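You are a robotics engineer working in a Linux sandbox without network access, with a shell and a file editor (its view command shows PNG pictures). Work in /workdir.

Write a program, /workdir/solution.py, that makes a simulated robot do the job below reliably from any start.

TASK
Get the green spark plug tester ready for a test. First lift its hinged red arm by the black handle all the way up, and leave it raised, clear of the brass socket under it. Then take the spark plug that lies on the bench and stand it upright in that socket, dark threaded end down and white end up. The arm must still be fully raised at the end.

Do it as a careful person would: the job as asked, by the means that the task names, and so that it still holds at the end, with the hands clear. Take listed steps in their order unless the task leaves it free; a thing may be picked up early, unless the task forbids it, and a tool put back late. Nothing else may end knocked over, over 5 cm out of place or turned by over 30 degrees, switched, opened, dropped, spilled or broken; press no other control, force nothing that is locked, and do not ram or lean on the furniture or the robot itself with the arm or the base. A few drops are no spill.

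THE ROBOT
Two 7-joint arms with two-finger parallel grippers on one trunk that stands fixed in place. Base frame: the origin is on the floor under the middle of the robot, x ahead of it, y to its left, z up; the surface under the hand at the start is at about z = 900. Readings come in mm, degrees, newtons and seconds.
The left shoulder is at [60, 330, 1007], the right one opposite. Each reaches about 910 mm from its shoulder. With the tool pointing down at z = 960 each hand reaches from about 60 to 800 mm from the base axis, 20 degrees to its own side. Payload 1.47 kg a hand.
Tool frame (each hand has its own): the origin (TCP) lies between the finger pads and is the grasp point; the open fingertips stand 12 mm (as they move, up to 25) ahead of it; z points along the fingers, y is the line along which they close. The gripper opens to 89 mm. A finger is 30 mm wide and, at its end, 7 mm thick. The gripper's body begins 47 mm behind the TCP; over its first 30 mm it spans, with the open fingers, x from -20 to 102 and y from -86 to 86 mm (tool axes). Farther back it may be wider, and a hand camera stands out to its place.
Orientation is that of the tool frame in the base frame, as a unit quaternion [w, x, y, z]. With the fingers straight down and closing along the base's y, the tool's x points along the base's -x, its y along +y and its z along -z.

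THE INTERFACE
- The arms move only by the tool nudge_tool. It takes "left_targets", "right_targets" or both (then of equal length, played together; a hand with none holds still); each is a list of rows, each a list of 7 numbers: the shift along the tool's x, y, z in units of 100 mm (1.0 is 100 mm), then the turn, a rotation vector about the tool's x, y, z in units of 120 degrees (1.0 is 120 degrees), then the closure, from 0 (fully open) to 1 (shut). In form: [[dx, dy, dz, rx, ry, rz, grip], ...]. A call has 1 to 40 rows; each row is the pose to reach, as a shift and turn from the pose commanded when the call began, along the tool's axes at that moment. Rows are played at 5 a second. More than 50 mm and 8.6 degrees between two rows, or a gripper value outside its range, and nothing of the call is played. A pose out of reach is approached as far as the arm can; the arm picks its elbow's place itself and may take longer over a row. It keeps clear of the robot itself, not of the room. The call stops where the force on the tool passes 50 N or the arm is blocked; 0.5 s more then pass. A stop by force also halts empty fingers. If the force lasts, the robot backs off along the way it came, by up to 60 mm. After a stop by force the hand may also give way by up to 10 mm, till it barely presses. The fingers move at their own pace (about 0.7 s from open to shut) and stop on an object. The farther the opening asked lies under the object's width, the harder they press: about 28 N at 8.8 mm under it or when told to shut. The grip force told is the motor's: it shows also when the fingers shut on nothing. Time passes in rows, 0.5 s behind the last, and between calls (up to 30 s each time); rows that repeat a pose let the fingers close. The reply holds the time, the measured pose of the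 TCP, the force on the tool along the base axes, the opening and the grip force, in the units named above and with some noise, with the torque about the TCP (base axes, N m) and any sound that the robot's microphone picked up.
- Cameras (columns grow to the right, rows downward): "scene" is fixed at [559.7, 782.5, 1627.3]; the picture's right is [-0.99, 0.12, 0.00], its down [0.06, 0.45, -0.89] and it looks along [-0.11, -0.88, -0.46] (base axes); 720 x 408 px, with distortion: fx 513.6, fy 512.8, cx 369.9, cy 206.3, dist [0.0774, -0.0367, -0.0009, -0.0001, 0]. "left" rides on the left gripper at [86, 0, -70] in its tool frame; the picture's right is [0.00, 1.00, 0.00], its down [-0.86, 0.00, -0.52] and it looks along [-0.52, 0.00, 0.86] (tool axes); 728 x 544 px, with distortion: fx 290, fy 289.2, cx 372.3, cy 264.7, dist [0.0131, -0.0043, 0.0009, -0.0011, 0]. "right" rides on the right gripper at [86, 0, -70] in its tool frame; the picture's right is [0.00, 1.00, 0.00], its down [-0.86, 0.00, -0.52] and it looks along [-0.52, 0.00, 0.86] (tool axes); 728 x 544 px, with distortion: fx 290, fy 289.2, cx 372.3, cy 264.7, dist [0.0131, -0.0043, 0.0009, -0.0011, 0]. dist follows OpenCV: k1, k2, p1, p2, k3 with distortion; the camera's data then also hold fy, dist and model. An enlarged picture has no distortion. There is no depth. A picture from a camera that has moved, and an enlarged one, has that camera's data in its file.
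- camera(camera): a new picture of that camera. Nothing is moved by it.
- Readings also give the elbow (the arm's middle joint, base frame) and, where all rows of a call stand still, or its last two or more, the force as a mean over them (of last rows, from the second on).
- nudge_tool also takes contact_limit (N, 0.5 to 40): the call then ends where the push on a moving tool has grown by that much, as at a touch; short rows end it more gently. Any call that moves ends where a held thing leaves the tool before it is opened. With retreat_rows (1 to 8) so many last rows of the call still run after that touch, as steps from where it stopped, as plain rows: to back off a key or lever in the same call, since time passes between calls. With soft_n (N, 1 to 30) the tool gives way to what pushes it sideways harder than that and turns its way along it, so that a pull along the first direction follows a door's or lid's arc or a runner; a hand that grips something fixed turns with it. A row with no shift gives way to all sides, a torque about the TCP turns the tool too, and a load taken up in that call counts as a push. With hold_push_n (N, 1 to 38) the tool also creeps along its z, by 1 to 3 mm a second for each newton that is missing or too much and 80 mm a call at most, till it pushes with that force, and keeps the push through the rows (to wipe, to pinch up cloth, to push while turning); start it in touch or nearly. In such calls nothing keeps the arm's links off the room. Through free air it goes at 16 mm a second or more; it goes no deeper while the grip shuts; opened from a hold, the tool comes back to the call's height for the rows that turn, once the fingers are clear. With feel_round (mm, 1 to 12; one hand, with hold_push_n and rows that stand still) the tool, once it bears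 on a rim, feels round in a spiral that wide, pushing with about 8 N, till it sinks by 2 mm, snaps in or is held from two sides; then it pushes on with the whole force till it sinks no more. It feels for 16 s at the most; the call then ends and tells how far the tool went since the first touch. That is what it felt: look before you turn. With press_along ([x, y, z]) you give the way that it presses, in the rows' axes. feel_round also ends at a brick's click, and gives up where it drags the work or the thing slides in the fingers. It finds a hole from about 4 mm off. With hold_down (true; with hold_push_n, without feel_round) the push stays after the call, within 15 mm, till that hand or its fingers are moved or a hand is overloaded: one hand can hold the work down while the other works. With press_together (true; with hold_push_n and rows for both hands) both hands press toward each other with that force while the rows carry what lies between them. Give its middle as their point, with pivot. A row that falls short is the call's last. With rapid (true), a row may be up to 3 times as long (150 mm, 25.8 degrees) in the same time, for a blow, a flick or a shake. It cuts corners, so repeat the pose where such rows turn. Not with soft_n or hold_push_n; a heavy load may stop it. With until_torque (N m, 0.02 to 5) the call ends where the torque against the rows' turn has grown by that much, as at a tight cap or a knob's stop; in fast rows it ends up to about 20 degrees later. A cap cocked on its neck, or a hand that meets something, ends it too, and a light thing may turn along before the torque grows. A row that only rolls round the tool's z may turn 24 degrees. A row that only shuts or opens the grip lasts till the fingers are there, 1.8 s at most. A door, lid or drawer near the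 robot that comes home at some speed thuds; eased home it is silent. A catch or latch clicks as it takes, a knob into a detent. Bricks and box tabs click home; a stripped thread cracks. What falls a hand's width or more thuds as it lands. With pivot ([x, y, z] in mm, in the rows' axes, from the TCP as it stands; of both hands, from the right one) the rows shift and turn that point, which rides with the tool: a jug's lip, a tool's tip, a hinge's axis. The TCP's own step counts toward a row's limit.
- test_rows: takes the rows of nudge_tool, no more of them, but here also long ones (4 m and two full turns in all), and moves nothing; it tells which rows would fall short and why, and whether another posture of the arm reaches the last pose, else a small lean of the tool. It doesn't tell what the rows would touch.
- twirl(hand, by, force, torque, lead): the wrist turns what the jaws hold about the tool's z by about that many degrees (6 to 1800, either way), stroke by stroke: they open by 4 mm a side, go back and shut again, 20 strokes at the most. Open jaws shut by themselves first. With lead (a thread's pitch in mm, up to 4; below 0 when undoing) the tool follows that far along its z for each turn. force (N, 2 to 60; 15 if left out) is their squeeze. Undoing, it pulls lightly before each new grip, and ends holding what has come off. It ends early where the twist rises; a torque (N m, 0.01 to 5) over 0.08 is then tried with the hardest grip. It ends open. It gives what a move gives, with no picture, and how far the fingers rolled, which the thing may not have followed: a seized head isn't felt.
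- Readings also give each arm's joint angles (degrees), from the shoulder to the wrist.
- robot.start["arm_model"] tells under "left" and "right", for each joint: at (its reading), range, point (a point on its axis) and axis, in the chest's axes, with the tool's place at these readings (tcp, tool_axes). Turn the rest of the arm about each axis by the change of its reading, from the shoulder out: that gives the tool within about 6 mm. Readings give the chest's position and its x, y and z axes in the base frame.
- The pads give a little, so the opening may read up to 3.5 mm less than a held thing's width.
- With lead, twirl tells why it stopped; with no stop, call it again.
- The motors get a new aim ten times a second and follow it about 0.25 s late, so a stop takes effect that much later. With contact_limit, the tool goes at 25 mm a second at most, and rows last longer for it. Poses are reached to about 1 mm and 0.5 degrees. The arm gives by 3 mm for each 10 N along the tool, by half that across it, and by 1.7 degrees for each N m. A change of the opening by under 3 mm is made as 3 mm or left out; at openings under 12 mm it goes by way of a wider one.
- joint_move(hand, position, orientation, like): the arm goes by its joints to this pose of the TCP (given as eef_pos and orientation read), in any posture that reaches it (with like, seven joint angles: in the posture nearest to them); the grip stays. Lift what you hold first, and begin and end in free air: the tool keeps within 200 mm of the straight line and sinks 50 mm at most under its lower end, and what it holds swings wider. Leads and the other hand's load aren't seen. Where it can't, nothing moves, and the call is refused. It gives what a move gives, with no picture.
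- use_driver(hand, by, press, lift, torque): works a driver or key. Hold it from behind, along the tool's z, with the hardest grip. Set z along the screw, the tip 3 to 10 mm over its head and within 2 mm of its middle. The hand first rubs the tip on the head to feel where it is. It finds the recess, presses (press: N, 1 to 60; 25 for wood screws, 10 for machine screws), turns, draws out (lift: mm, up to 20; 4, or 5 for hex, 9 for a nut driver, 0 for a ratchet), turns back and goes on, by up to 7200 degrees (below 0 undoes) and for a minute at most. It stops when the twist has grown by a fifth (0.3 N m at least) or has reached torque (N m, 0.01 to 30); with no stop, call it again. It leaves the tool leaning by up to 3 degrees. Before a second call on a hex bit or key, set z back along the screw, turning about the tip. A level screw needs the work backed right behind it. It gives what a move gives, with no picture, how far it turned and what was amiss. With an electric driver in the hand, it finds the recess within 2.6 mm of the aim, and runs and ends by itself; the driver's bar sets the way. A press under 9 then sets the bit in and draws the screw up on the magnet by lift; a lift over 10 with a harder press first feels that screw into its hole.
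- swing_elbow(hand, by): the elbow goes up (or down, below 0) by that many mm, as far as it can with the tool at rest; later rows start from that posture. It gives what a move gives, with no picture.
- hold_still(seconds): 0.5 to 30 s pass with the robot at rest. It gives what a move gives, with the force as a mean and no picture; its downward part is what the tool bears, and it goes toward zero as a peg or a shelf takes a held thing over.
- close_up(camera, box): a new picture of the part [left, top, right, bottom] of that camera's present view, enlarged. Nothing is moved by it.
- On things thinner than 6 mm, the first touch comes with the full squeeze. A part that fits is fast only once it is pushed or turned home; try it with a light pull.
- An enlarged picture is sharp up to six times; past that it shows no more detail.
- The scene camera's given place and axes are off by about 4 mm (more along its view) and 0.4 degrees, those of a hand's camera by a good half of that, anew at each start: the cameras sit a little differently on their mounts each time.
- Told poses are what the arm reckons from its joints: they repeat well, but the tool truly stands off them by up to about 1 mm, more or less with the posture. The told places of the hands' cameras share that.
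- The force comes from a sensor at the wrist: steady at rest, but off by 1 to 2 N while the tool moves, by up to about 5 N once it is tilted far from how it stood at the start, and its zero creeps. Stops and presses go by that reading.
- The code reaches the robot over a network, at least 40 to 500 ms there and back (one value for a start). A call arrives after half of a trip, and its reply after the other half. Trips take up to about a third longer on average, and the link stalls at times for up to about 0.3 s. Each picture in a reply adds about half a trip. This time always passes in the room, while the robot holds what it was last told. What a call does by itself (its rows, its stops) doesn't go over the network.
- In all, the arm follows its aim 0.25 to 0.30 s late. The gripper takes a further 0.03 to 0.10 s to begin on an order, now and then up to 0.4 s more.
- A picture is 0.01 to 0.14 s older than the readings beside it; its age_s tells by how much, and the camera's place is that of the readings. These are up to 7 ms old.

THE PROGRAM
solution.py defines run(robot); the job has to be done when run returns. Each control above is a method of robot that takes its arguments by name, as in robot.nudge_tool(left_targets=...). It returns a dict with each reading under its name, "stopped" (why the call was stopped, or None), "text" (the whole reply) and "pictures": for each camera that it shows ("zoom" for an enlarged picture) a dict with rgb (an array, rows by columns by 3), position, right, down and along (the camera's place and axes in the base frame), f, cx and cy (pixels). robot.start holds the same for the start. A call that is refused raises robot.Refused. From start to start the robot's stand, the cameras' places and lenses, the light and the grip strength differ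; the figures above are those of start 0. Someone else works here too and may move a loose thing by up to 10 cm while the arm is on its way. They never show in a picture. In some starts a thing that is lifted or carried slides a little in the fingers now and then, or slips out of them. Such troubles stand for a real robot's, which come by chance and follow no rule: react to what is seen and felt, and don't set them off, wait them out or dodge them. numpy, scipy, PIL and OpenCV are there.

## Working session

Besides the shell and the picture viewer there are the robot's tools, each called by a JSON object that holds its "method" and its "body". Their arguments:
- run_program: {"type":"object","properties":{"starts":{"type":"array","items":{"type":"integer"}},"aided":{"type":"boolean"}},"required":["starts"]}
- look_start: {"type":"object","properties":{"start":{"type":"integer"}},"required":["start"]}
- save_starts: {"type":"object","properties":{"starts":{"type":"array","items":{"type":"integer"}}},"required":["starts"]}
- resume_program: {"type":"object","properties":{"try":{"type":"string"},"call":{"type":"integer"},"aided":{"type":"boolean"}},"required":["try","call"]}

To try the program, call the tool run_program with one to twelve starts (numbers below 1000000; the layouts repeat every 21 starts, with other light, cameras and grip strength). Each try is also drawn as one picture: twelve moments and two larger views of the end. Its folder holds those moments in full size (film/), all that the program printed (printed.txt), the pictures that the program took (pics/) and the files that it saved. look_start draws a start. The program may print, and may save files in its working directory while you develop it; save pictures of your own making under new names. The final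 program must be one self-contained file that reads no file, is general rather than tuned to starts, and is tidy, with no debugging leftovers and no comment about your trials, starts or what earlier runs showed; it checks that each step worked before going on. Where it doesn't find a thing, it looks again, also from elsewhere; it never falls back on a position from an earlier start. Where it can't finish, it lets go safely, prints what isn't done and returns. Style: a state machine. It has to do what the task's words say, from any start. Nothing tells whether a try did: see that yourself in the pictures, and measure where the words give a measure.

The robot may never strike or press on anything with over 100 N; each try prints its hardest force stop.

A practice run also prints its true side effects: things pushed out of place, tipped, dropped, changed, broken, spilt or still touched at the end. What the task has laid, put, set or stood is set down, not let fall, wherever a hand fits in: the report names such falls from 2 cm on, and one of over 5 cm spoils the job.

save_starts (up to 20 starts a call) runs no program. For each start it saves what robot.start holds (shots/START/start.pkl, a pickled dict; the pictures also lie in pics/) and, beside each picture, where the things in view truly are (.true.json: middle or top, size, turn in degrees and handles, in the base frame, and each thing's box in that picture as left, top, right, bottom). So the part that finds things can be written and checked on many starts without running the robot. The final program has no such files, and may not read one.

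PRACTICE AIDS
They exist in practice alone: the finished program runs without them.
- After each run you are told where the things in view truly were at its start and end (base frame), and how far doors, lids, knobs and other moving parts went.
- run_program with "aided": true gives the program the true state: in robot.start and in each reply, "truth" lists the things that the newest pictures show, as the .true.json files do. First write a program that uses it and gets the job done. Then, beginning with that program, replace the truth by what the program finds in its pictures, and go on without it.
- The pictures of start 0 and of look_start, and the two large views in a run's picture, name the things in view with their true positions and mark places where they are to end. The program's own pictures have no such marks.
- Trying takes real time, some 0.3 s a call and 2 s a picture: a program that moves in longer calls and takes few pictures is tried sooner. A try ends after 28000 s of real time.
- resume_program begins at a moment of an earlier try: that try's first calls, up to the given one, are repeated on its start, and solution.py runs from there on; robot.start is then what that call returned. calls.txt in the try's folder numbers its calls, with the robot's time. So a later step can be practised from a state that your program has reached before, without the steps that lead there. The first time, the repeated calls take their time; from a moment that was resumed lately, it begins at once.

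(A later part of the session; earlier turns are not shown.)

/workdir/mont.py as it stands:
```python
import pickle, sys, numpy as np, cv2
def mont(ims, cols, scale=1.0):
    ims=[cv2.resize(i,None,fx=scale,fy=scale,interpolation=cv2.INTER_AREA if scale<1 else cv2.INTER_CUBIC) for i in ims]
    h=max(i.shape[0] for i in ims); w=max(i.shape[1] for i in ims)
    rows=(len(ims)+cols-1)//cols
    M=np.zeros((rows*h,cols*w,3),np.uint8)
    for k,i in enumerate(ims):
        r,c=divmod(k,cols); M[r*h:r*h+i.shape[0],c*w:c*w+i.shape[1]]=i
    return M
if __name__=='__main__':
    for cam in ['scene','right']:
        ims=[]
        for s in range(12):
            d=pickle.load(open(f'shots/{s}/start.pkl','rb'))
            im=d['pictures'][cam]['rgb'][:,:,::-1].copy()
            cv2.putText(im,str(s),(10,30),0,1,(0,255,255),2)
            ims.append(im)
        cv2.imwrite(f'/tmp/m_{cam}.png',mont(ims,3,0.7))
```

```bash
cd /workdir && sed -n 1,470p dev/clean.py
```

```text
"""Raise the spark plug tester's arm, then stand the spark plug in its socket.

One hand works while the camera of the other watches.  Things are measured by
fitting their outlines to the pictures.  Lengths are in mm, angles in degrees.
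"""
from collections import Counter, namedtuple
from enum import Enum, auto

import cv2
import numpy as np
from scipy.spatial.transform import Rotation

X, Y, UP = np.eye(3)
BENCH_Z = 900.0


# ------------------------------------------------------------------ geometry

def unit(v):
    return np.asarray(v, float) / np.linalg.norm(v)


def turn(vector):
    """The rotation matrix (or matrices) of a rotation vector in degrees."""
    return Rotation.from_rotvec(np.radians(vector)).as_matrix()


def axes(z, x):
    """Axes with z as given and x as near as possible to the given one."""
    z = unit(z)
    x = unit(x - z * (x @ z))
    return np.column_stack([x, np.cross(z, x), z])


def heading(yaw, pitch=0.0):
    return turn(UP * yaw) @ turn(-Y * pitch) @ X


def leaning(yaw, lean=0.0):
    """A tool's axes with z down and x along `yaw`, then leant so that z points ahead too."""
    return axes(heading(yaw, lean - 90), heading(yaw, lean))


def bearing(v):
    return np.degrees(np.arctan2(v[1], v[0]))


def angle_between(a, b):
    return np.degrees(np.arccos(np.clip(unit(a) @ unit(b), -1, 1)))


def wrap(angle):
    return (angle + 180) % 360 - 180


class Pose:
    """A place p with axes R; `a * b` is b, given in a's frame, in the outer frame."""

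    def __init__(self, p=(0, 0, 0), R=np.eye(3)):
        self.p, self.R = np.array(p, float), np.array(R, float)
        self.x, self.y, self.z = self.R.T

    def __mul__(self, other):
        return Pose(self.point(other.p), self.R @ other.R)

    def point(self, local):
        return np.asarray(local, float) @ self.R.T + self.p

    def inverse(self):
        return Pose(-self.p @ self.R, self.R.T)

    def shifted(self, by):
        return Pose(self.p + by, self.R)

    def step_to(self, other):
        """The shift and the rotation vector, in this frame, that lead to other."""
        step = self.inverse() * other
        return step.p, np.degrees(Rotation.from_matrix(step.R).as_rotvec())

    def close_to(self, other, mm, degrees):
        shift, rotation = self.step_to(other)
        return np.linalg.norm(shift) <= mm and np.linalg.norm(rotation) <= degrees


# ------------------------------------------------------- shapes of the things

# A convex part is its corner points and its tint: the weights of log red, green
# and blue by which it stands out from what is round it (None: in any way).
Part = namedtuple("Part", "points tint")
RED, BRASS, TEAL = (1.2, -0.5, -0.5), (1.0, 0.0, -1.0), (-1.0, 0.6, 0.4)
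BRIGHT, DARK = (0.33, 0.34, 0.33), (-0.33, -0.34, -0.33)


def box(xs, ys, zs, bevel=0.0):
    corners = np.array([(x, y, z) for x in xs for y in ys for z in zs], float)
    inward = np.sign(corners.mean(0) - corners) * bevel
    return np.vstack([corners + inward * (1 - keep) for keep in np.eye(3)])


def cylinder(radius, *zs):
    around = np.linspace(0, 2 * np.pi, 24, endpoint=False)
    return np.array([(radius * np.cos(a), radius * np.sin(a), z) for a in around for z in zs])


# The tester's frame lies in the hinge, with x from the handle to the hinge and z up.
HINGE_HEIGHT = 209.0
CASE_FRONT, CASE_TOP = -155.0, -89.0
CASE = box((CASE_FRONT, 20), (-100, 100), (-HINGE_HEIGHT, CASE_TOP))
SOCKET_FLOOR = np.array([-90.0, 0.0, CASE_TOP])
ARM = [Part(box((-118, 2), (-24, 24), (-7, 7), bevel=2), RED)]
ARM_MIDDLE = np.array([-60.0, 0.0, 0.0])
ARM_TRAVEL = 95.0
HANDLE_RADIUS, HANDLE_WIDTH = 135.0, 49.0

# The socket's frame lies in the middle of its floor.
SOCKET_DEPTH = 35.5
SOCKET = [Part(cylinder(20.2, 0, SOCKET_DEPTH), BRASS), Part(cylinder(12.5, SOCKET_DEPTH), DARK)]

# The plug's frame lies in its threaded tip, with z toward the white end.
THREAD = Part(cylinder(7, 2.5, 22), DARK)
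HEXAGON = Part(cylinder(10, 22, 40), None)
INSULATOR = Part(cylinder(6.2, 40, 71), BRIGHT)
TERMINAL = Part(cylinder(2.7, 71, 80), None)
PLUG = [THREAD, HEXAGON, INSULATOR, TERMINAL]
PLUG_MIDDLE = np.array([0.0, 0.0, 40.0])
PLUG_RADIUS, PLUG_GRIP_AT, PLUG_GRIP_WIDTH = 9.0, 62.0, 12.0
WHITE_AT, PLUG_SIGHT_RANGE = 55.0, 620.0


# -------------------------------------------------------------------- vision

class View:
    """An undistorted picture with the camera that took it."""

    def __init__(self, picture):
        self.camera = Pose(picture["position"], np.column_stack(
            [picture["right"], picture["down"], picture["along"]]))
        self.f = np.array([picture["f"], picture.get("fy", picture["f"])], float)
        self.centre = np.array([picture["cx"], picture["cy"]], float)
        rgb = np.ascontiguousarray(picture["rgb"], np.uint8)
        if picture.get("dist") is not None:
            lens = np.array([[self.f[0], 0, self.centre[0]], [0, self.f[1], self.centre[1]], [0, 0, 1]])
            rgb = cv2.undistort(rgb, lens, np.array(picture["dist"], float))
        self.size = np.array(rgb.shape[1::-1])
        self.colour = np.log(cv2.GaussianBlur(rgb.astype(np.float32), (0, 0), 0.7) + 8)

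    def project(self, points):
        local = (points - self.camera.p) @ self.camera.R
        return local[..., :2] / np.maximum(local[..., 2:], 1) * self.f + self.centre

    def scale(self, point):
        """Pixels per mm at that point."""
        return self.f[0] / max((point - self.camera.p) @ self.camera.z, 1)

    def on_level(self, pixel, z):
        """Where the ray through a pixel meets the height z, or None."""
        ray = self.camera.R @ np.append((pixel - self.centre) / self.f, 1)
        reach = (z - self.camera.p[2]) / ray[2]
        return self.camera.p + reach * ray if reach > 0 else None

    def sample(self, pixels):
        return cv2.remap(self.colour, pixels.astype(np.float32), None, cv2.INTER_LINEAR,
                         borderMode=cv2.BORDER_REPLICATE)

    def region(self, points):
        """The mask of the pixels that a convex shape covers."""
        mask = np.zeros(self.size[::-1], np.uint8)
        corners = np.clip(self.project(points), -5000, 5000).astype(np.int32)
        return cv2.fillConvexPoly(mask, cv2.convexHull(corners), 1) > 0

    def tinted(self, tint):
        return self.colour @ np.float32(tint)


def outline(view, parts, pose, spacing):
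    """The visible rim of each part: points (in the thing's frame), outward normals, tint."""
    pixels = [view.project(pose.point(part.points)).astype(np.float32) for part in parts]
    hulls = [cv2.convexHull(p, returnPoints=False).ravel() for p in pixels]
    depths = [np.linalg.norm(pose.point(part.points.mean(0)) - view.camera.p) for part in parts]
    for part, flat, hull, depth in zip(parts, pixels, hulls, depths):
        ring = np.append(hull, hull[0])
        sides = np.diff(flat[ring], axis=0)
        run = np.append(0, np.cumsum(np.linalg.norm(sides, axis=1)))
        at = np.arange(0, run[-1], spacing * view.scale(pose.p)) + 1e-6
        side = np.clip(np.searchsorted(run, at) - 1, 0, len(hull) - 1)
        points = np.column_stack([np.interp(at, run, c) for c in part.points[ring].T])
        normals = sides[side] @ [[0, -1], [1, 0]]
        normals /= np.linalg.norm(normals, axis=1, keepdims=True) + 1e-9
        covers = [p[h] for p, h, d in zip(pixels, hulls, depths) if d < depth]
        seen = [all(cv2.pointPolygonTest(cover, tuple(map(float, pixel)), False) < 0 for cover in covers)
                for pixel in view.project(pose.point(points))]
        if any(seen):
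            yield points[seen], normals[seen], part.tint


def edge_scores(views, parts, pose, places, rotations, width):
    """For each trial pose near `pose`, the share of its outline that lies on an edge."""
    votes = []
    for view in views:
        across = max(1.2, width * view.scale(pose.p))
        for points, normals, tint in outline(view, parts, pose, max(1.5, width)):
            pixels = view.project(points @ rotations.transpose(0, 2, 1) + places[:, None])
            step = view.sample(pixels - across * normals) - view.sample(pixels + across * normals)
            contrast = np.abs(step).mean(-1) * 0.6 if tint is None else step @ np.float32(tint)
            votes.append(np.tanh(contrast / 0.3))
    return np.hstack(votes).mean(1) if votes else np.zeros(len(places))


def fit(views, parts, guess, shifts, turns=(), about=(0, 0, 0), widths=(3.0, 0.6)):
    """The pose whose outline suits the pictures best, and its score (1 at most).

    The search spans plus and minus each of the `shifts` and of the `turns`, the
    latter about the thing's point `about`.  `widths` are the first and last edge widths.
    """
    motions = np.array([[*s, 0, 0, 0] for s in shifts] + [[0, 0, 0, *t] for t in turns], float)
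    random = np.random.default_rng(0)
    trials = random.uniform(-1, 1, (2500, len(motions)))
    pose, pivot = guess, guess.point(about)
    for width, jitter in zip(np.geomspace(*widths, 10), np.geomspace(0.15, 0.008, 10)):
        moves = trials @ motions
        rotations = turn(moves[:, 3:]) @ guess.R
        places = pivot + moves[:, :3] - rotations @ np.asarray(about, float)
        scores = edge_scores(views, parts, pose, places, rotations, width)
        best = np.argsort(-scores)[:40]
        pose, score = Pose(places[best[0]], rotations[best[0]]), scores[best[0]]
        a, b, c = trials[random.choice(best, (3, 500))]
        bred = a + random.uniform(0, 0.7, (500, 1)) * (b - c) + random.normal(0, jitter, a.shape)
        trials = np.vstack([trials[best], np.clip(bred, -1.2, 1.2)])
    return pose, score


def spot_tester(views):
    """The rough frame of the tester, a red plate over a green case, or None."""
    teal = [view.tinted(TEAL) > 0.2 for view in views]
    best, best_share = None, 0.12
    for view in views:
        red = view.tinted((1, -0.5, -0.5)) > 0.95
        red = cv2.morphologyEx(red.astype(np.uint8), cv2.MORPH_OPEN, np.ones((5, 5)))
        _, _, stats, centres = cv2.connectedComponentsWithStats(red)
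        for area, centre in zip(stats[1:, cv2.CC_STAT_AREA], centres[1:]):
            middle = view.on_level(centre, BENCH_Z + HINGE_HEIGHT)
            if middle is None or not 1200 < area / view.scale(middle) ** 2 < 12000:
                continue
            tester = Pose(middle - ARM_MIDDLE)
            cases = [other.region(tester.point(CASE)) for other in views]
            share = np.mean([mask[case].sum() / max(case.sum(), 1) for mask, case in zip(teal, cases)])
            if share > best_share and np.linalg.norm(middle[:2]) < 1100:
                best, best_share = tester, share
    return best


def plug_likeness(view, tips, R):
    """How clearly a white bar in line with a dark one shows for such plugs (x toward the camera)."""
    white = [(5, 0, 47), (5, 0, 55), (5, 0, 66)]
    around = [(0, side * 12, z) for side in (-1, 1) for z in (48, 58, 68)] + [(0, y, 88) for y in (-6, 0, 6)]
    thread = [(6, 0, 6), (6, 0, 12)]
    flanks = [(0, side * 15, 10) for side in (-1, 1)]
    colour = view.sample(view.project(tips[:, None] + np.array(white + around + thread + flanks) @ R.T))
    cast = np.ptp(colour[:, :3].mean(1), axis=-1)
    white, around, thread, flanks = np.split(colour.mean(-1), [3, 12, 14], axis=1)
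    white, thread = white.min(1), thread.max(1)
    return np.minimum.reduce([white - around.max(1), 0.6 * (white - thread),
                              0.6 + flanks.min(1) - thread]) - np.maximum(cast - 0.15, 0)


def spot_plugs(view, low, high, upright=False, hidden=None):
    """Plugs on a level surface between two corners, as (score, pose), best first."""
    yaws = np.arange(0, 360, 10)
    postures = [axes(UP, heading(yaw)) if upright else axes(heading(yaw), UP) for yaw in yaws]
    xs, ys = np.meshgrid(np.arange(low[0], high[0], 2.0), np.arange(low[1], high[1], 2.0))
    places = np.dstack([xs, ys, np.full_like(xs, low[2] + (WHITE_AT if upright else PLUG_RADIUS))])
    pixels = view.project(places + 5 * UP)
    standout = cv2.morphologyEx(view.sample(pixels).mean(-1), cv2.MORPH_TOPHAT, np.ones((13, 13)))
    seeds = (standout > 0.25) & ((pixels > 0) & (pixels < view.size - 1)).all(-1)
    seeds &= np.linalg.norm(places - view.camera.p, axis=-1) < PLUG_SIGHT_RANGE
    if hidden is not None:
        columns, rows = pixels[seeds].astype(int).T
        seeds[seeds] = ~view.region(hidden)[rows, columns]
    seeds = places[seeds][np.argsort(-standout[seeds])[:12000]]
    if not len(seeds):
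        return []
    likeness = np.array([plug_likeness(view, seeds - WHITE_AT * R[:, 2], R) for R in postures])
    found = []
    while len(found) < 5 and likeness.max() > 0.2:
        posture, seed = np.unravel_index(likeness.argmax(), likeness.shape)
        pose, edges = track_plug(view, Pose(seeds[seed], postures[posture]) * Pose(-WHITE_AT * UP))
        found.append((edges + likeness[posture, seed] / 2, pose))
        likeness[np.ix_(upright | (abs(wrap(yaws - yaws[posture])) < 90),
                        np.linalg.norm(seeds - seeds[seed], axis=1) < 20)] = 0
    return sorted(found, key=lambda item: -item[0])


def track_plug(view, guess):
    """The pose and score of a plug that rests on a level surface near the guess."""
    shifts = [5 * guess.y, 9 * np.cross(guess.y, UP)]
    return fit([view], PLUG, guess, shifts, [10 * UP], PLUG_MIDDLE, (2.5, 1.2))


def is_upright(plug):
    return plug.z[2] > 0.5


def agree(a, b, mm, degrees):
    """Whether two poses of the plug are alike, however it is rolled."""
    apart = np.linalg.norm(a.point(PLUG_MIDDLE) - b.point(PLUG_MIDDLE))
    return apart < mm and angle_between(a.z, b.z) < degrees


def swung(tester, angle):
    """The frame of the tester's arm, raised by that angle."""
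    return tester * Pose(R=turn(Y * angle))


def arm_angle(view, tester):
    """How far the tester's arm is raised, and the score of that fit."""
    slack = [6 * view.camera.x, 6 * view.camera.y]
    fits = [fit([view], ARM, swung(tester, angle), slack, [16 * tester.y], widths=(4, 0.6))
            for angle in (10, 37, 64, 91)]
    arm, score = max(fits, key=lambda item: item[1])
    return tester.step_to(arm)[1][1], score


def socket_bias(view, socket):
    """How far off its place the socket shows in this picture, or None if it isn't seen."""
    seen, score = fit([view], SOCKET, socket, 12 * view.camera.R.T)
    return seen.p - socket.p if score > 0.5 else None


def standing_plug(view, socket):
    """The pose, as far as this view shows it, of a plug with its white end out of the socket."""
    bias = socket_bias(view, socket)
    if bias is None:
        return None
    ahead = unit((socket.p - view.camera.p) * (1, 1, 0))
    guess = socket.shifted(bias + 6 * UP)
    plug, score = fit([view], [INSULATOR, TERMINAL], guess, [6 * np.cross(UP, ahead), 14 * UP],
                      [18 * ahead], PLUG_MIDDLE, (2.5, 0.8))
    return plug.shifted(-bias) if score > 0.55 else None


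# -------------------------------------------------------------------- motion

class Slipped(Exception):
    """What a hand held has left its fingers, or is about to."""


class Blocked(Exception):
    """A hand didn't get where it was sent."""


class Hand:
    """One arm with its gripper and camera."""

    MAX_GAP = 89.0

    def __init__(self, robot, readings, name):
        self.robot, self.readings, self.name = robot, readings, name
        self.side = 1 if name == "right" else -1
        self.opening = self.MAX_GAP
        self.holding = False
        self.least_gap = 0.0    # under this gap, what is held has slipped
        self.start_view = View(robot.start["pictures"][name])
        self.mount = self.pose.inverse() * self.start_view.camera

    @property
    def pose(self):
        w, x, y, z = self.readings[self.name + "_orientation"]
        return Pose(self.readings[self.name + "_eef_pos"], Rotation.from_quat([x, y, z, w]).as_matrix())

    @property
    def force(self):
        return np.array(self.readings[self.name + "_ft_force"], float)

    @property
    def gap(self):
        return self.readings[self.name + "_finger_gap"]

    @property
    def wrist_roll(self):
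        return self.readings[self.name + "_joint angles"][6]

    def _call(self, control, **arguments):
        """Make a call, keep its readings and tell whether it was stopped."""
        self.readings.update(control(**arguments))
        if self.holding and self.gap < self.least_gap:
            self.least_gap = self.opening + 2.5
            self.holding = self.gap > self.least_gap
            raise Slipped
        return bool(self.readings["stopped"])

    def _play(self, rows, **options):
        closure = 1 - self.opening / self.MAX_GAP
        rows = [[*map(float, shift / 100), *map(float, rotation / 120), closure] for shift, rotation in rows]
        return self._call(self.robot.nudge_tool, **{self.name + "_targets": rows}, **options)

    def glide(self, *goals, step=25.0, touch=None, settle=0, start=None):
        """Go straight through the goals, `step` mm a row; tell whether a `touch` of so many N ended it."""
        path = [start or self.pose]
        for goal in goals:
            first = path[-1]
            shift, rotation = first.step_to(goal)
            count = max(np.linalg.norm(shift) / step, np.linalg.norm(rotation) / 7, 1)
            path += [first * Pose(shift * k, turn(rotation * k))
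                     for k in np.linspace(0, 1, int(np.ceil(count)) + 1)[1:]]
        path += [path[-1]] * settle
        options = {"contact_limit": touch} if touch else {}
        for i in range(0, len(path) - 1, 40):
            if self._play([path[i].step_to(pose) for pose in path[i + 1:i + 41]], **options):
                if touch:
                    return True
                raise Blocked
        if not self.pose.close_to(goals[-1], 8, 5):
            raise Blocked
        return False

    def jump(self, goal, posture):
        """Go through free air to the goal, with the joints as near the posture as may be."""
        x, y, z, w = Rotation.from_matrix(goal.R).as_quat().tolist()
        try:
            self._call(self.robot.joint_move, hand=self.name, position=goal.p.tolist(),
                       orientation=[w, x, y, z], like=[float(angle) for angle in posture])
        except self.robot.Refused:
            self.glide(goal)
        if not self.pose.close_to(goal, 8, 5):
            raise Blocked

    def open(self, opening=MAX_GAP):
        self.opening, self.holding = opening, False
        self._play([(np.zeros(3), np.zeros(3))] * 2)

    def grasp(self, width=None):
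        """Close the fingers; tell whether they met something, and of that width if one is given."""
        self.opening = max(width - 13, 0.0) if width else 0.0
        self._play([(np.zeros(3), np.zeros(3))] * 3)
        self.least_gap, most_gap = (width - 3.5, width + 3.5) if width else (2.5, self.MAX_GAP)
        self.holding = self.least_gap < self.gap < most_gap
        return self.holding

    def back_off(self, distance):
        """Draw the fingers straight back, as far as the arm can."""
        self._play([(-k * distance * UP, np.zeros(3)) for k in np.linspace(0, 1, int(distance / 8) + 1)[1:]])

    def set_down(self, depth):
        """Lower what is held till it touches, and let go of it."""
        self.glide(self.pose.shifted(-depth * UP), step=3, touch=4)
        self.open(min(self.gap + 35, self.MAX_GAP))
        self.back_off(90)

    def look(self, camera=None):
        camera = camera or self.name
        self._call(self.robot.camera, camera=camera)
        return View(self.readings["pictures"][camera])

    def close_up(self, point, radius):
        """An enlarged picture of what lies within the radius of a point."""
        lens, local = self.start_view, (self.pose * self.mount).inverse().point(point)
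        half = np.clip(lens.f[0] * radius / local[2], 46, 270) * np.array([4 / 3, 1])
        middle = np.clip(lens.centre + lens.f * local[:2] / local[2], half, lens.size - half)
        self._call(self.robot.close_up, camera=self.name,
                   box=[int(edge) for edge in (*(middle - half), *(middle + half))])
        return View(self.readings["pictures"]["zoom"])


# ------------------------------------------------------------------- the job

# Joint angles near the wanted postures; they are the same for both arms.
HANDLE_POSTURE = (15, 10, 20, 110, -130, 55, 130)
SOCKET_POSTURE = (0, 10, 18, 108, 120, 45, -130)

# Where a right hand works and a left hand watches: the place from the socket's
```

```bash
cd /workdir && sed -n 470,940p dev/clean.py
```

```text
# Where a right hand works and a left hand watches: the place from the socket's
# floor, then the yaw and pitch of the fingers.  They are mirrored for the left.
ARM_VIEWS = (((-200, -80, 179), 10, -8), ((-200, 50, 179), -5, -8))
CLEAR_OF_ARM = ((-220, -40, 200), 10, 0)
OVER_OPEN_BENCH = ((-260, -30, 80), 50, 0)
BEFORE_SOCKET = ((-129, -153, 90), 50, 0)
CLEAR_OF_PLUG = ((-96, -115, 100), 50, 0)
PARKED = ((-250, 300, 240), -40, 0)
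WATCHING = (((-115, 96, 110), -40, -8), ((-135, 80, 100), -30, -5))

# From where a right hand looks for things: its place, and the yaw and lean of `reach_down`.
SURVEYS = (((370, -50, 1240), 180, 0), ((590, -40, 1170), 0, 50), ((430, -260, 1220), 180, 0),
           ((330, -60, 1150), 90, 0))

# The room that a hand with its fingers down takes: round them, and toward its camera.
HAND_RADIUS, CAMERA_REACH = 63.0, 103.0
FETCH_LEAN = 42.0
WIDE_OPEN, NARROW_OPEN = 80.0, 36.0
HOVER = SOCKET_DEPTH + 20
MAX_VISITS = 10


class State(Enum):
    FIND_TESTER = auto()
    MEASURE_ARM = auto()
    GRIP_HANDLE = auto()
    RAISE_ARM = auto()
    CHECK_ARM = auto()
    FIND_PLUG = auto()
    INSPECT_PLUG = auto()
    FETCH_PLUG = auto()
    PICK_PLUG = auto()
    CARRY_PLUG = auto()
    ALIGN_PLUG = auto()
    SEAT_PLUG = auto()
    CHECK_PLUG = auto()
    RETAKE_PLUG = auto()
    PUT_BACK_PLUG = auto()
    RECOVER = auto()
    GIVE_UP = auto()
    DONE = auto()


class Job:
    """The state machine: each state is the method of its name and returns the next state."""

    def __init__(self, robot):
        self.robot = robot
        readings = dict(robot.start)
        self.hands = [Hand(robot, readings, name) for name in ("right", "left")]
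        self.worker, self.watcher = self.hands
        self.visits = Counter()
        self.tester = self.socket = None
        self.plug = None        # the plug's pose where it was last seen lying or standing
        self.held = None        # the plug's pose in the worker's frame
        self.picked_at = None   # the worker's pose when it took the plug up
        self.false_plugs = []
        self.angle = 0.0
        self.free_force = None  # what the worker's wrist reads beside the handle, touching nothing
        self.arm_raised = self.plug_stands = False

    def run(self):
        state = State.FIND_TESTER
        while state is not State.DONE:
            self.visits[state] += 1
            if self.visits[state] > MAX_VISITS:
                state = State.GIVE_UP
            try:
                state = getattr(self, state.name.lower())()
            except (Slipped, Blocked, self.robot.Refused) as trouble:
                print(f"{state.name}: {type(trouble).__name__.lower()} {trouble}")
                state = State.DONE if state is State.GIVE_UP else State.RECOVER
        self.report()

    def report(self):
        if not self.arm_raised:
            print("Not done: the tester's arm isn't known to be fully raised.")
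        if not self.plug_stands:
            print("Not done: the spark plug isn't known to stand in the socket.")
        if self.arm_raised and self.plug_stands:
            print("Done: the arm is fully raised and the spark plug stands in the socket.")

    # ---- places

    def work_near(self, place):
        """Let the hand on that side work and the other one watch."""
        self.worker, self.watcher = self.hands if place[1] < 150 else self.hands[::-1]

    def station(self, offset, yaw, pitch):
        """A hand's pose by the tester, mirrored when the left hand works."""
        side = self.worker.side
        return self.tester * Pose(SOCKET_FLOOR + np.multiply(offset, (1, side, 1)),
                                  axes(heading(side * yaw, pitch), UP))

    def park_watcher(self):
        parked = self.station(*PARKED)
        if not self.watcher.pose.close_to(parked, 20, 10):
            self.watcher.jump(parked, SOCKET_POSTURE)

    def reach_down(self, place, yaw, lean=0.0):
        """Bring the worker to a place, fingers down but for a lean toward `yaw`, its camera's side."""
        hand = self.worker
        shoulder = hand.side * bearing(place - (60, -330 * hand.side, 0))
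        roll = np.clip(wrap(shoulder - hand.side * yaw), -170, 170)
        hand.jump(Pose(place, leaning(yaw, lean)), (shoulder, 8, 0, 96, 0, 76 - lean, roll))

    def survey(self, number):
        place, yaw, lean = SURVEYS[number % len(SURVEYS)]
        self.reach_down(np.multiply(place, (1, self.worker.side, 1)), yaw * self.worker.side, lean)

    def on_handle(self, angle, outward=0.0, aside=0.0):
        """The worker's pose with the handle between its fingertips."""
        R = axes(heading(0, 5 + 7 * angle / ARM_TRAVEL), UP)
        handle = turn(Y * angle) @ (-HANDLE_RADIUS - outward, aside, 0)
        return self.tester * Pose(handle + R @ (4, 0, -19), R)

    def over_socket(self, height):
        """The worker's pose that has the held plug upright, its tip that high over the floor."""
        ahead = self.station(*BEFORE_SOCKET).z
        return Pose(self.socket.p + height * UP, axes(UP, -ahead)) * self.held.inverse()

    # ---- the tester's arm

    def find_tester(self):
        """Find the tester roughly: in the first pictures, else from ever new places."""
        tries = self.visits[State.FIND_TESTER]
        if tries == 1:
            views = [View(picture) for picture in self.robot.start["pictures"].values()]
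        else:
            self.survey(tries - 2)
            views = [self.worker.look(), self.watcher.look(), self.watcher.look("scene")]
        rough = spot_tester(views)
        if rough is None:
            return State.FIND_TESTER
        self.tester, _ = fit(views, ARM, rough, [30 * X, 30 * Y, 10 * UP], [25 * UP], ARM_MIDDLE, (6, 1))
        self.work_near(self.tester.p)
        return State.MEASURE_ARM

    def measure_arm(self):
        """Fix the tester's frame from two near views of its lowered arm."""
        hand, middle = self.worker, self.tester.point(ARM_MIDDLE)
        self.park_watcher()
        hand.jump(self.station(*ARM_VIEWS[0]), HANDLE_POSTURE)
        views = [hand.close_up(middle, 110)]
        hand.glide(self.station(*ARM_VIEWS[1]))
        views.append(hand.close_up(middle, 110))
        tester, score = fit(views, ARM, self.tester, [30 * X, 30 * Y, 20 * UP], [10 * UP],
                            ARM_MIDDLE, (6, 0.6))
        if score < 0.45:
            return State.FIND_TESTER
        self.tester, self.socket, self.angle = tester, tester * Pose(SOCKET_FLOOR), 0.0
        return State.GRIP_HANDLE

    def grip_handle(self):
        """Pinch the black handle from its two sides."""
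        hand, grip = self.worker, self.on_handle(self.angle)
        hand.open(WIDE_OPEN)
        hand.glide(grip * Pose((5, 0, -50)), settle=3)
        self.free_force = hand.force
        if not hand.glide(grip, step=5, touch=8) and hand.grasp(HANDLE_WIDTH):
            return State.RAISE_ARM
        self.leave_handle()
        return State.MEASURE_ARM if self.angle < 5 else State.CHECK_ARM

    def swing_arm(self, goal):
        """Lead the handle along its arc, giving way to any pull; return the (outward, aside) given."""
        hand, free = self.worker, self.free_force
        give = np.zeros(2)
        last = self.on_handle(self.angle)
        count = int(abs(goal - self.angle) / 11) + 1
        for angle in np.linspace(self.angle, goal, count + 1):
            pull = (hand.force - free) @ swung(self.tester, self.angle).R
            give += np.clip((-pull[0] / 5, pull[1] / 7), -4, 4)
            pose = self.on_handle(angle, *give)
            hand.glide(self.on_handle((self.angle + angle) / 2, *give), pose, step=7, settle=2, start=last)
            self.angle, last = angle, pose
        return give

    def raise_arm(self):
        """Swing the arm up, feel for its stop and let go."""
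        give = self.swing_arm(max(self.angle, ARM_TRAVEL - 11))
        arc = [self.on_handle(self.angle + more, *give) for more in range(0, 25, 4)]
        self.worker.glide(*arc[1:], step=2, touch=6, start=arc[0])
        self.leave_handle()
        return State.CHECK_ARM

    def leave_handle(self):
        self.worker.open(WIDE_OPEN)
        self.worker.back_off(60)
        self.worker.glide(self.station(*CLEAR_OF_ARM), step=20)

    def check_arm(self):
        """Measure the arm's angle in a picture, and go back to the handle if it isn't fully up."""
        self.park_watcher()
        for hand in (self.watcher, self.worker):
            angle, score = arm_angle(hand.close_up(self.tester.point((-40, 0, 50)), 125), self.tester)
            if score > 0.5:
                break
        else:
            self.worker.jump(self.station(*ARM_VIEWS[self.visits[State.CHECK_ARM] % 2]), HANDLE_POSTURE)
            return State.CHECK_ARM
        self.angle, self.arm_raised = angle, angle > ARM_TRAVEL - 3
        if self.arm_raised:
            return State.DONE if self.plug_stands else State.FIND_PLUG
        self.work_near(self.tester.p)
        self.park_watcher()
        self.worker.jump(self.station(*CLEAR_OF_ARM), HANDLE_POSTURE)
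        return State.GRIP_HANDLE

    # ---- the plug

    def sight_plug(self, low=(180, -560), high=(950, 560)):
        """The plug as the worker sees it on the bench or the tester, also when enlarged, or None."""
        view, case, found = self.worker.look(), self.tester.point(CASE), []
        for upright in (False, True) if self.picked_at else (False,):
            found += spot_plugs(view, (*low[:2], BENCH_Z), high, upright, hidden=case)
            found += spot_plugs(view, (*case.min(0)[:2], case[:, 2].max()), case.max(0), upright)
        for score, rough in sorted(found, key=lambda item: -item[0])[:3]:
            if score < 0.7 or any(agree(rough, other, 15, 30) for other in self.false_plugs):
                continue
            middle, upright = rough.point(PLUG_MIDDLE), is_upright(rough)
            below = middle - UP * (PLUG_MIDDLE[2] if upright else PLUG_RADIUS)
            closer = spot_plugs(self.worker.close_up(middle, 70), below - (50, 50, 0), below + 50, upright)
            if closer and closer[0][0] > 0.8:
                return closer[0][1]
        return None

    def look_at_plug(self):
        """Find the plug anew from where the worker is; tell whether it lies as it was thought to."""
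        expected, middle = self.plug, self.plug.point(PLUG_MIDDLE)
        self.plug = self.sight_plug(middle - 160, middle + 160)
        if self.plug is None:
            self.false_plugs.append(expected)
            return False
        return agree(self.plug, expected, 25, 20)

    def way_to_plug(self):
        """The next state: only a plug that lies well clear of the tester is picked from above."""
        if self.plug is None:
            return State.FIND_PLUG
        plug = self.tester.inverse() * self.plug
        nearest = plug.point((0, 0, PLUG_GRIP_AT))[0] + max(HAND_RADIUS, CAMERA_REACH * plug.z[0])
        return State.FETCH_PLUG if nearest > CASE_FRONT - 20 or is_upright(plug) else State.INSPECT_PLUG

    def find_plug(self):
        """Look for the plug from several places, with one hand and then with the other."""
        self.park_watcher()
        for _ in self.hands:
            for number in range(len(SURVEYS)):
                self.survey(number)
                if self.worker.opening < WIDE_OPEN:
                    self.worker.open()
                self.plug = self.sight_plug()
                if self.plug:
                    self.work_near(self.plug.p)
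                    self.park_watcher()
                    return self.way_to_plug()
            self.worker, self.watcher = self.watcher, self.worker
            self.park_watcher()
        self.false_plugs.clear()
        return State.CHECK_PLUG if self.picked_at else State.FIND_PLUG

    def inspect_plug(self):
        """Measure the plug from close above."""
        self.reach_down(self.plug.p + 130 * UP, bearing(self.plug.z))
        return State.PICK_PLUG if self.look_at_plug() else self.way_to_plug()

    def fetch_point(self):
        """Where to take an ill-placed plug: toward its top or near end, and clear of the case's front."""
        along = PLUG_GRIP_AT * UP if is_upright(self.plug) else PLUG_MIDDLE
        place = (self.tester.inverse() * self.plug).point(along)
        place[0] -= 24 * abs(self.plug.z @ self.tester.x)
        if place[2] < CASE_TOP and abs(place[1]) < 150:
            place[0] = min(place[0], CASE_FRONT - 27)
        return self.tester.point(place)

    def fetch_plug(self):
        """Take an ill-placed plug with the hand leaning, and lay it on the open bench."""
        hand, yaw = self.worker, bearing(self.tester.x)
        R = leaning(yaw, FETCH_LEAN)
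        self.reach_down(self.plug.point(PLUG_MIDDLE) - 120 * R[:, 2] + 40 * UP, yaw, FETCH_LEAN)
        hand.open()
        if not self.look_at_plug():
            return State.FETCH_PLUG if self.plug else State.FIND_PLUG
        grip = Pose(self.fetch_point() + 10 * UP, R)
        opening = min(NARROW_OPEN + 70 * (self.plug.z @ grip.y) ** 2, hand.MAX_GAP)
        hand.open(opening)
        hand.glide(grip * Pose(-90 * UP))
        if not hand.glide(grip.shifted(12 * UP), step=5, touch=4):
            hand.glide(grip.shifted(-6 * UP), step=1.5, touch=3)
        # The fingertips reach farther as they close, so leave them room for it.
        hand.glide(hand.pose.shifted(np.interp(opening, (NARROW_OPEN, hand.MAX_GAP), (2, 7)) * UP))
        if not hand.grasp() or hand.glide(hand.pose.shifted(40 * UP), step=4, touch=8):
            hand.open(opening)
            hand.back_off(90)
            return State.FIND_PLUG
        raised = hand.pose * Pose(-50 * UP)
        x, y, _ = self.station(*OVER_OPEN_BENCH).p
        lowered = Pose((x, y, BENCH_Z + 75), leaning(yaw) if is_upright(self.plug) else R)
        hand.glide(raised, Pose((x, y, raised.p[2]), R), lowered, step=15)
        hand.set_down(65)
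        return State.FIND_PLUG

    def pick_plug(self):
        """Go down to the bench, see that the plug is still there and take it by its white end."""
        hand = self.worker
        grip = Pose(self.plug.point((0, 0, PLUG_GRIP_AT)), leaning(bearing(self.plug.z)))
        hand.open(NARROW_OPEN)
        hand.glide(grip.shifted(125 * UP))
        if not hand.glide(grip.shifted(24 * UP), step=5, touch=5):
            hand.glide(grip.shifted(6 * UP), step=2, touch=4)
        reach = hand.pose.p[2] + 1.5 - grip.p[2]
        hand.glide(grip.shifted(reach * UP))
        plug, score = track_plug(hand.look(), self.plug)
        unmoved = score > 0.4 and agree(plug, self.plug, 8, 11)
        if unmoved and reach < 22 and hand.grasp(PLUG_GRIP_WIDTH):
            self.picked_at = hand.pose
            self.held = Pose((-PLUG_GRIP_AT, 0, reach), axes(X, -UP))
            return State.CARRY_PLUG
        hand.open(NARROW_OPEN)
        hand.back_off(max(120 - reach, 8))
        return State.FETCH_PLUG if unmoved and reach >= 22 else State.INSPECT_PLUG

    def carry_plug(self):
        """Turn the plug upright over the open bench and bring it over the socket."""
        hand = self.worker
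        hand.glide(hand.pose.shifted(100 * UP), step=20)
        while hand.wrist_roll > 20:
            hand.glide(hand.pose * Pose(R=turn(-60 * hand.side * UP)))
        hand.jump(self.station(*OVER_OPEN_BENCH), SOCKET_POSTURE)
        self.watcher.glide(self.station(*WATCHING[0]))
        hand.glide(self.station(*BEFORE_SOCKET))
        self.sight_socket()
        hover = self.over_socket(HOVER)
        hand.glide(hover * Pose(-80 * UP), hover, step=20)
        return State.ALIGN_PLUG

    def sight_socket(self):
        """Correct the socket's place across the fingers by sighting it past the held plug."""
        tool, view = self.worker.pose, self.worker.look()
        plug, score = fit([view], [INSULATOR], tool * self.held, [8 * tool.x, 7 * tool.y, 8 * tool.z],
                          widths=(3, 1.5))
        bias = socket_bias(view, self.socket)
        if bias is not None and score > 0.3:
            self.socket = self.socket.shifted((bias - (plug.p - tool.p)) @ tool.y * tool.y)

    def measure_held(self):
        """Find from the side how the plug sits in the fingers; tell whether it was seen."""
        view = self.watcher.close_up(self.socket.p + 70 * UP, 85)
        tool, bias = self.worker.pose, socket_bias(view, self.socket)
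        if bias is None:
            return False
        plug, score = fit([view], [THREAD, HEXAGON, TERMINAL], (tool * self.held).shifted(bias),
                          [14 * tool.x, 10 * tool.z], [25 * tool.y], (0, 0, PLUG_GRIP_AT))
        if score > 0.36:
            self.held = tool.inverse() * plug.shifted(-bias)
        return score > 0.36

    def align_plug(self):
        """Correct the hand until the watcher sees the plug upright over the hole."""
        hand, misses = self.worker, 0
        for _ in range(5):
            if not self.measure_held():
                misses += 1
                if misses == len(WATCHING):
                    break
                self.watcher.glide(self.station(*WATCHING[misses]))
                continue
            hover = self.over_socket(HOVER)
            if hand.pose.close_to(hover, 5, 3):
                return State.SEAT_PLUG
            hand.glide(hover, step=8)
        return State.PUT_BACK_PLUG

    def seat_plug(self):
        """Lower the plug by feel, and let go only once it is on the socket's floor."""
        hand, tries = self.worker, self.visits[State.SEAT_PLUG]
        aside = hand.pose.y * (0, 1.5, -1.5, 0, 3, -3)[(tries - 1) % 6]
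        path = [self.over_socket(height).shifted(aside) for height in (HOVER - 10, 6, -6)]
        if not hand.glide(*path[:2], step=4, touch=4):
            hand.glide(path[2], step=1, touch=3)
        if (hand.pose * self.held).p[2] > self.socket.p[2] + 5:
            hand.glide(hand.pose.shifted(5 * UP), self.over_socket(HOVER), step=8)
            return State.ALIGN_PLUG
        hand.open(40)
        hand.back_off(40)
        return State.CHECK_PLUG

    def check_plug(self):
        """Draw back and see from two sides whether the plug stands upright, all the way in."""
        if self.worker.pose.z[2] < -0.5:
            self.worker.jump(self.station(*BEFORE_SOCKET), SOCKET_POSTURE)
        self.worker.glide(self.station(*CLEAR_OF_PLUG))
        self.worker.open()
        self.watcher.glide(self.station(*WATCHING[(self.visits[State.CHECK_PLUG] - 1) % 2]))
        seen = [standing_plug(hand.close_up(self.socket.p + 50 * UP, 65), self.socket) for hand in self.hands]
        if None in seen:
            return State.CHECK_PLUG if any(seen) else State.FIND_PLUG
        axis = unit(seen[0].z + seen[1].z - UP)
        tip = (seen[0].p + seen[1].p - self.socket.p) * (1, 1, 0) + (seen[0].p + seen[1].p) * (0, 0, 0.5)
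        self.plug = Pose(tip, axes(axis, X))
        self.plug_stands = angle_between(axis, UP) < 5 and tip[2] < self.socket.p[2] + 5
        return State.CHECK_ARM if self.plug_stands else State.RETAKE_PLUG

    def retake_plug(self):
        """Take a plug that leans or sits high in the socket by its white end and lift it out."""
        hand, R = self.worker, self.station(*BEFORE_SOCKET).R
        self.held = Pose((-PLUG_GRIP_AT, 0, 15), axes(X, -UP))
        grip = Pose(self.plug.point((0, 0, PLUG_GRIP_AT)) - 15 * R[:, 2], R)
        hand.open(40)
        hand.glide(grip * Pose(-45 * UP))
        if hand.glide(grip, step=5, touch=4) or not hand.grasp(PLUG_GRIP_WIDTH):
            hand.open(40)
            hand.back_off(40)
            return State.CHECK_PLUG
        hand.glide(hand.pose.shifted(40 * UP), self.over_socket(HOVER), step=5)
        return State.ALIGN_PLUG

    def put_back_plug(self):
        """Lay the held plug down where it was taken from."""
        hand, place = self.worker, self.picked_at
        if hand.pose.z[2] > -0.5:
            hand.glide(hand.pose.shifted(max(self.socket.p[2] + 115 - hand.pose.p[2], 0) * UP), step=10)
            hand.glide(self.station(*BEFORE_SOCKET), self.station(*OVER_OPEN_BENCH))
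            self.park_watcher()
        self.reach_down(place.p + 110 * UP, bearing(place.x))
        hand.set_down(118)
        return State.FIND_PLUG

    # ---- when something goes wrong

    def let_go(self):
        """Put down what the worker holds and draw the hand back."""
        hand = self.worker
        if not hand.holding:
            hand.back_off(60)
        elif not self.arm_raised:
            self.swing_arm(0)
            self.leave_handle()
        elif self.picked_at and self.visits[State.RECOVER] < MAX_VISITS // 2:
            self.put_back_plug()
        else:
            hand.set_down(hand.pose.p[2] - BENCH_Z - 10)

    def recover(self):
        """Free the hand, then take up the job again at the first step that isn't done."""
        hand = self.worker
        at_socket = self.arm_raised and np.linalg.norm(hand.pose.p - self.socket.p) < 140 and not hand.holding
        self.let_go()
        if self.socket is None:
            return State.FIND_TESTER
        if not self.arm_raised or self.plug_stands:
            return State.CHECK_ARM
        return State.CHECK_PLUG if at_socket and hand.pose.z[2] > -0.5 else State.FIND_PLUG

    def give_up(self):
        self.let_go()
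        return State.DONE


def run(robot):
    Job(robot).run()
```

View /workdir/runs/020_start105/film.png

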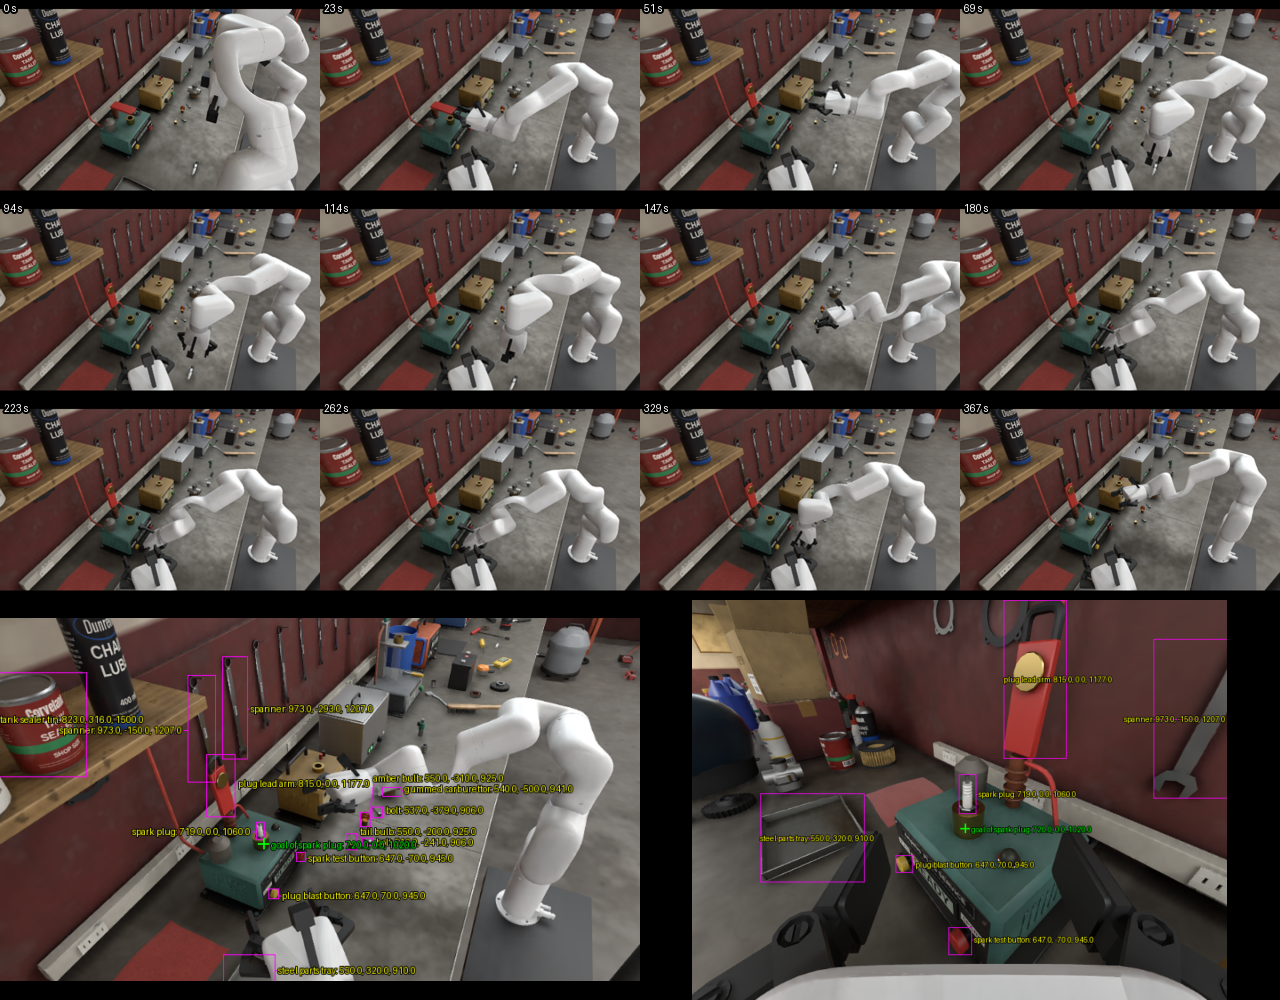

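```bash
cd /workdir && ls runs/020_start105/pics | tr '\n' ' '; echo; cat dev/harness.py; cat dev/build.sh; cat dev/drop3.py; cat dev/showv.py
```

```text
000_left.json 000_left.png 000_right.json 000_right.png 000_scene.json 000_scene.png 004_zoom.json 004_zoom.png 006_zoom.json 006_zoom.png 030_zoom.json 030_zoom.png 033_right.json 033_right.png 034_zoom.json 034_zoom.png 036_right.json 036_right.png 038_zoom.json 038_zoom.png 046_right.json 046_right.png 054_right.json 054_right.png 055_zoom.json 055_zoom.png 058_right.json 058_right.png 059_zoom.json 059_zoom.png 067_right.json 067_right.png 074_right.json 074_right.png 075_zoom.json 075_zoom.png 078_right.json 078_right.png 079_zoom.json 079_zoom.png 087_right.json 087_right.png 099_right.json 099_right.png 100_zoom.json 100_zoom.png 104_right.json 104_right.png 105_zoom.json 105_zoom.png 118_right.json 118_right.png 119_zoom.json 119_zoom.png 123_right.json 123_right.png 124_zoom.json 124_zoom.png 137_right.json 137_right.png 139_zoom.json 139_zoom.png 142_right.json 142_right.png 143_zoom.json 143_zoom.png 156_right.json 156_right.png 157_zoom.json 157_zoom.png 161_right.json 161_right.png 162_zoom.json 162_zoom.png 175_right.json 175_right.png 177_zoom.json 177_zoom.png 179_right.json 179_right.png 180_zoom.json 180_zoom.png 187_right.json 187_right.png 193_right.json 193_right.png 196_zoom.json 196_zoom.png 204_zoom.json 204_zoom.png 205_zoom.json 205_zoom.png 208_zoom.json 208_zoom.png 


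# ======================= DEV HARNESS =======================
import pickle, builtins, time, traceback
np.set_printoptions(precision=1, suppress=True, linewidth=200)
_G = dict(job=None, n=0, truth={}, state='')
def L(*a):
    with open('log.txt', 'a') as f: builtins.print(*a, file=f)
def _truth():
    T = _G['truth']; s = ''
    if 'spark plug' in T: t = T['spark plug']; s += f" plug {t['centre']} {t['yaw']} {t['tilt']}"
    if 'plug lead arm' in T: s += f" arm {T['plug lead arm']['now']}"
    return s
_call0 = Hand._call
def _call(self, control, **kw):
    def ctl(**k):
        r = control(**k); h = self.name
        for t in r.get('truth', []): _G['truth'][t['name']] = t
        nm = getattr(control, '__name__', '?')
        if r.get('pictures'):
            _G['n'] += 1
            pic = list(r['pictures'].values())[0]
            pickle.dump(dict(pic=pic, truth=dict(_G['truth']), hand=k.get('camera'), pose={x.name: (x.pose.p, x.pose.R) for x in _G['job'].hands}), open(f"v{_G['n']:02d}_{_G['state'].lower()}.pkl", 'wb'))
            L(f"         pic v{_G['n']:02d} {k.get('camera')}", _truth())
        else:
            L(f"{r['clock']:6.1f}   {'jump' if 'position' in k else 'rows'} {h[0]}", r[h + '_eef_pos'], 'F', r[h + '_ft_force'], 'gap', r[h + '_finger_gap'], [round(v) for v in r[h + '_joint angles']], _truth(), (r['stopped'] or '')[:90])
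        return r
    try: return _call0(self, ctl, **kw)
    except self.robot.Refused as e: L('   REFUSED', str(e)[:200]); raise
Hand._call = _call
_fit0 = fit
def fit(views, parts, guess, *a, **k):
    P, s = _fit0(views, parts, guess, *a, **k)
    if not _G.get('quiet'): L('      fit', len(parts), f'{s:.2f}', P.p, 'd', P.p - guess.p, 'turn', guess.step_to(P)[1])
    return P, s
_spot0 = spot_plugs
def spot_plugs(*a, **k):
    _G['quiet'] = 1; r = _spot0(*a, **k); _G['quiet'] = 0
    L('      spot', ' | '.join(f'{s:.2f} {P.point(PLUG_MIDDLE)} {bearing(P.z):.0f}' for s, P in r[:3])); return r
_ang0 = arm_angle
def arm_angle(*a):
    _G['quiet'] = 1; r = _ang0(*a); _G['quiet'] = 0; L('      angle', np.round(r, 2).tolist()); return r
def _wrap(st):
    f = getattr(Job, st.name.lower())
    def g(self):
        _G['state'] = st.name; _G['seq'].append(st.name); L(st.name)
        r = f(self)
        if st.name == 'ALIGN_PLUG': L('      held', self.held.p, 'tilt', round(np.degrees(np.arcsin(self.held.z[2])), 1), 'socket', self.socket.p)
        return r
    setattr(Job, st.name.lower(), g)
for _s in State:
    if _s is not State.DONE: _wrap(_s)
NORMAL = 'FIND_TESTER MEASURE_ARM GRIP_HANDLE RAISE_ARM CHECK_ARM FIND_PLUG INSPECT_PLUG PICK_PLUG CARRY_PLUG ALIGN_PLUG SEAT_PLUG CHECK_PLUG CHECK_ARM'.split()
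def hook(job): pass
def run(robot):
    _G.update(n=0, truth={t['name']: t for t in robot.start.get('truth', [])}, seq=[])
    job = _G['job'] = Job(robot); hook(job)
    try: job.run()
    finally:
        print('normal' if _G['seq'] == NORMAL else ' '.join(s.lower().replace('_plug', '') for s in _G['seq']), round(job.worker.readings['clock']))
#!/bin/bash
cd /workdir; if [ "$1" = clean ]; then cp dev/clean.py solution.py; else cat dev/clean.py dev/harness.py "$@" > solution.py; fi; python3 -m py_compile solution.py

# Practice only: awkward cases in sequence.
def hook(job):
    todo = list(CASES)
    carry0, raise0 = job.carry_plug, job.raise_arm
    half = []
    def raise_arm():
        if not half: return raise0()
        half.pop(); _G['seq'].append('[half]')
        job.swing_arm(55); job.leave_handle()
        return State.CHECK_ARM
    job.raise_arm = raise_arm
    def carry():
        if not todo: return carry0()
        kind, dx, dy, yaw = todo.pop(0); hand = job.worker; L('STRESS', kind, dx, dy, yaw); _G['seq'].append(f'[{kind},{dx},{dy},{yaw}]')
        job.visits.clear()
        hand.glide(hand.pose.shifted(100 * UP), step=20)
        if kind == 'back':
            hand.jump(job.station(*OVER_OPEN_BENCH), SOCKET_POSTURE)
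            job.watcher.glide(job.station(*WATCHING[0]))
            raise Slipped
        z = job.picked_at.p[2]
        if kind == 'bench':
            mid = np.array([dx, dy, 0.])
        else:
            mid = np.array([450, 0, 0.])
        job.reach_down(np.array([*(mid + 22 * heading(yaw))[:2], z + 70]), yaw)
        hand.set_down(75)
        if kind == 'bench': return State.FIND_PLUG
        R = leaning(0, 42); grip = Pose((450, 0, 925), R)
        job.reach_down(grip.p - 120 * R[:, 2] + 40 * UP, 0, 42); hand.open()
        hand.glide(grip * Pose(-60 * UP), grip, step=8); hand.grasp()
        hand.glide(grip.shifted(80 * UP))
        to = job.socket.p + (dx, dy, 75 if kind == 'top' else -60)
        hand.glide(Pose((450, 0, to[2]), R), Pose(to, R), step=15)
        hand.set_down(70)
        return State.FIND_PLUG
    job.carry_plug = carry
CASES = [('top', -22, -50, 0), ('top', -42, 0, 90), ('front', -98, -70, 90), ('front', -128, -60, 0), ('bench', 420, 200, -150)]
import sys,pickle,cv2,numpy as np,os
sys.path.insert(0,'/workdir')
from mont import mont
out,cols,scale=sys.argv[1],int(sys.argv[2]),float(sys.argv[3])
ims=[]
for f in sys.argv[4:]:
    r=pickle.load(open(f,'rb')); im=r['pic']['rgb'][:,:,::-1].copy()
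    cv2.putText(im,f.split('/')[-2][4:]+' '+os.path.basename(f)[:-4]+' '+r['hand'][0],(8,30),0,0.9,(0,255,255),2); ims.append(im)
cv2.imwrite(out,mont(ims,cols,scale))
```

```bash
cd /workdir && python3 -c "
import cv2
from mont import mont
ims=[]
for n in ['099_right','104_right','118_right','123_right','137_right','142_right','156_right','161_right','175_right']:
    im=cv2.imread(f'runs/020_start105/pics/{n}.png'); cv2.putText(im,n,(8,30),0,0.9,(0,255,255),2); ims.append(im)
cv2.imwrite('/tmp/a.png',mont(ims,3,0.66))
"
```

```text
(no output)
```

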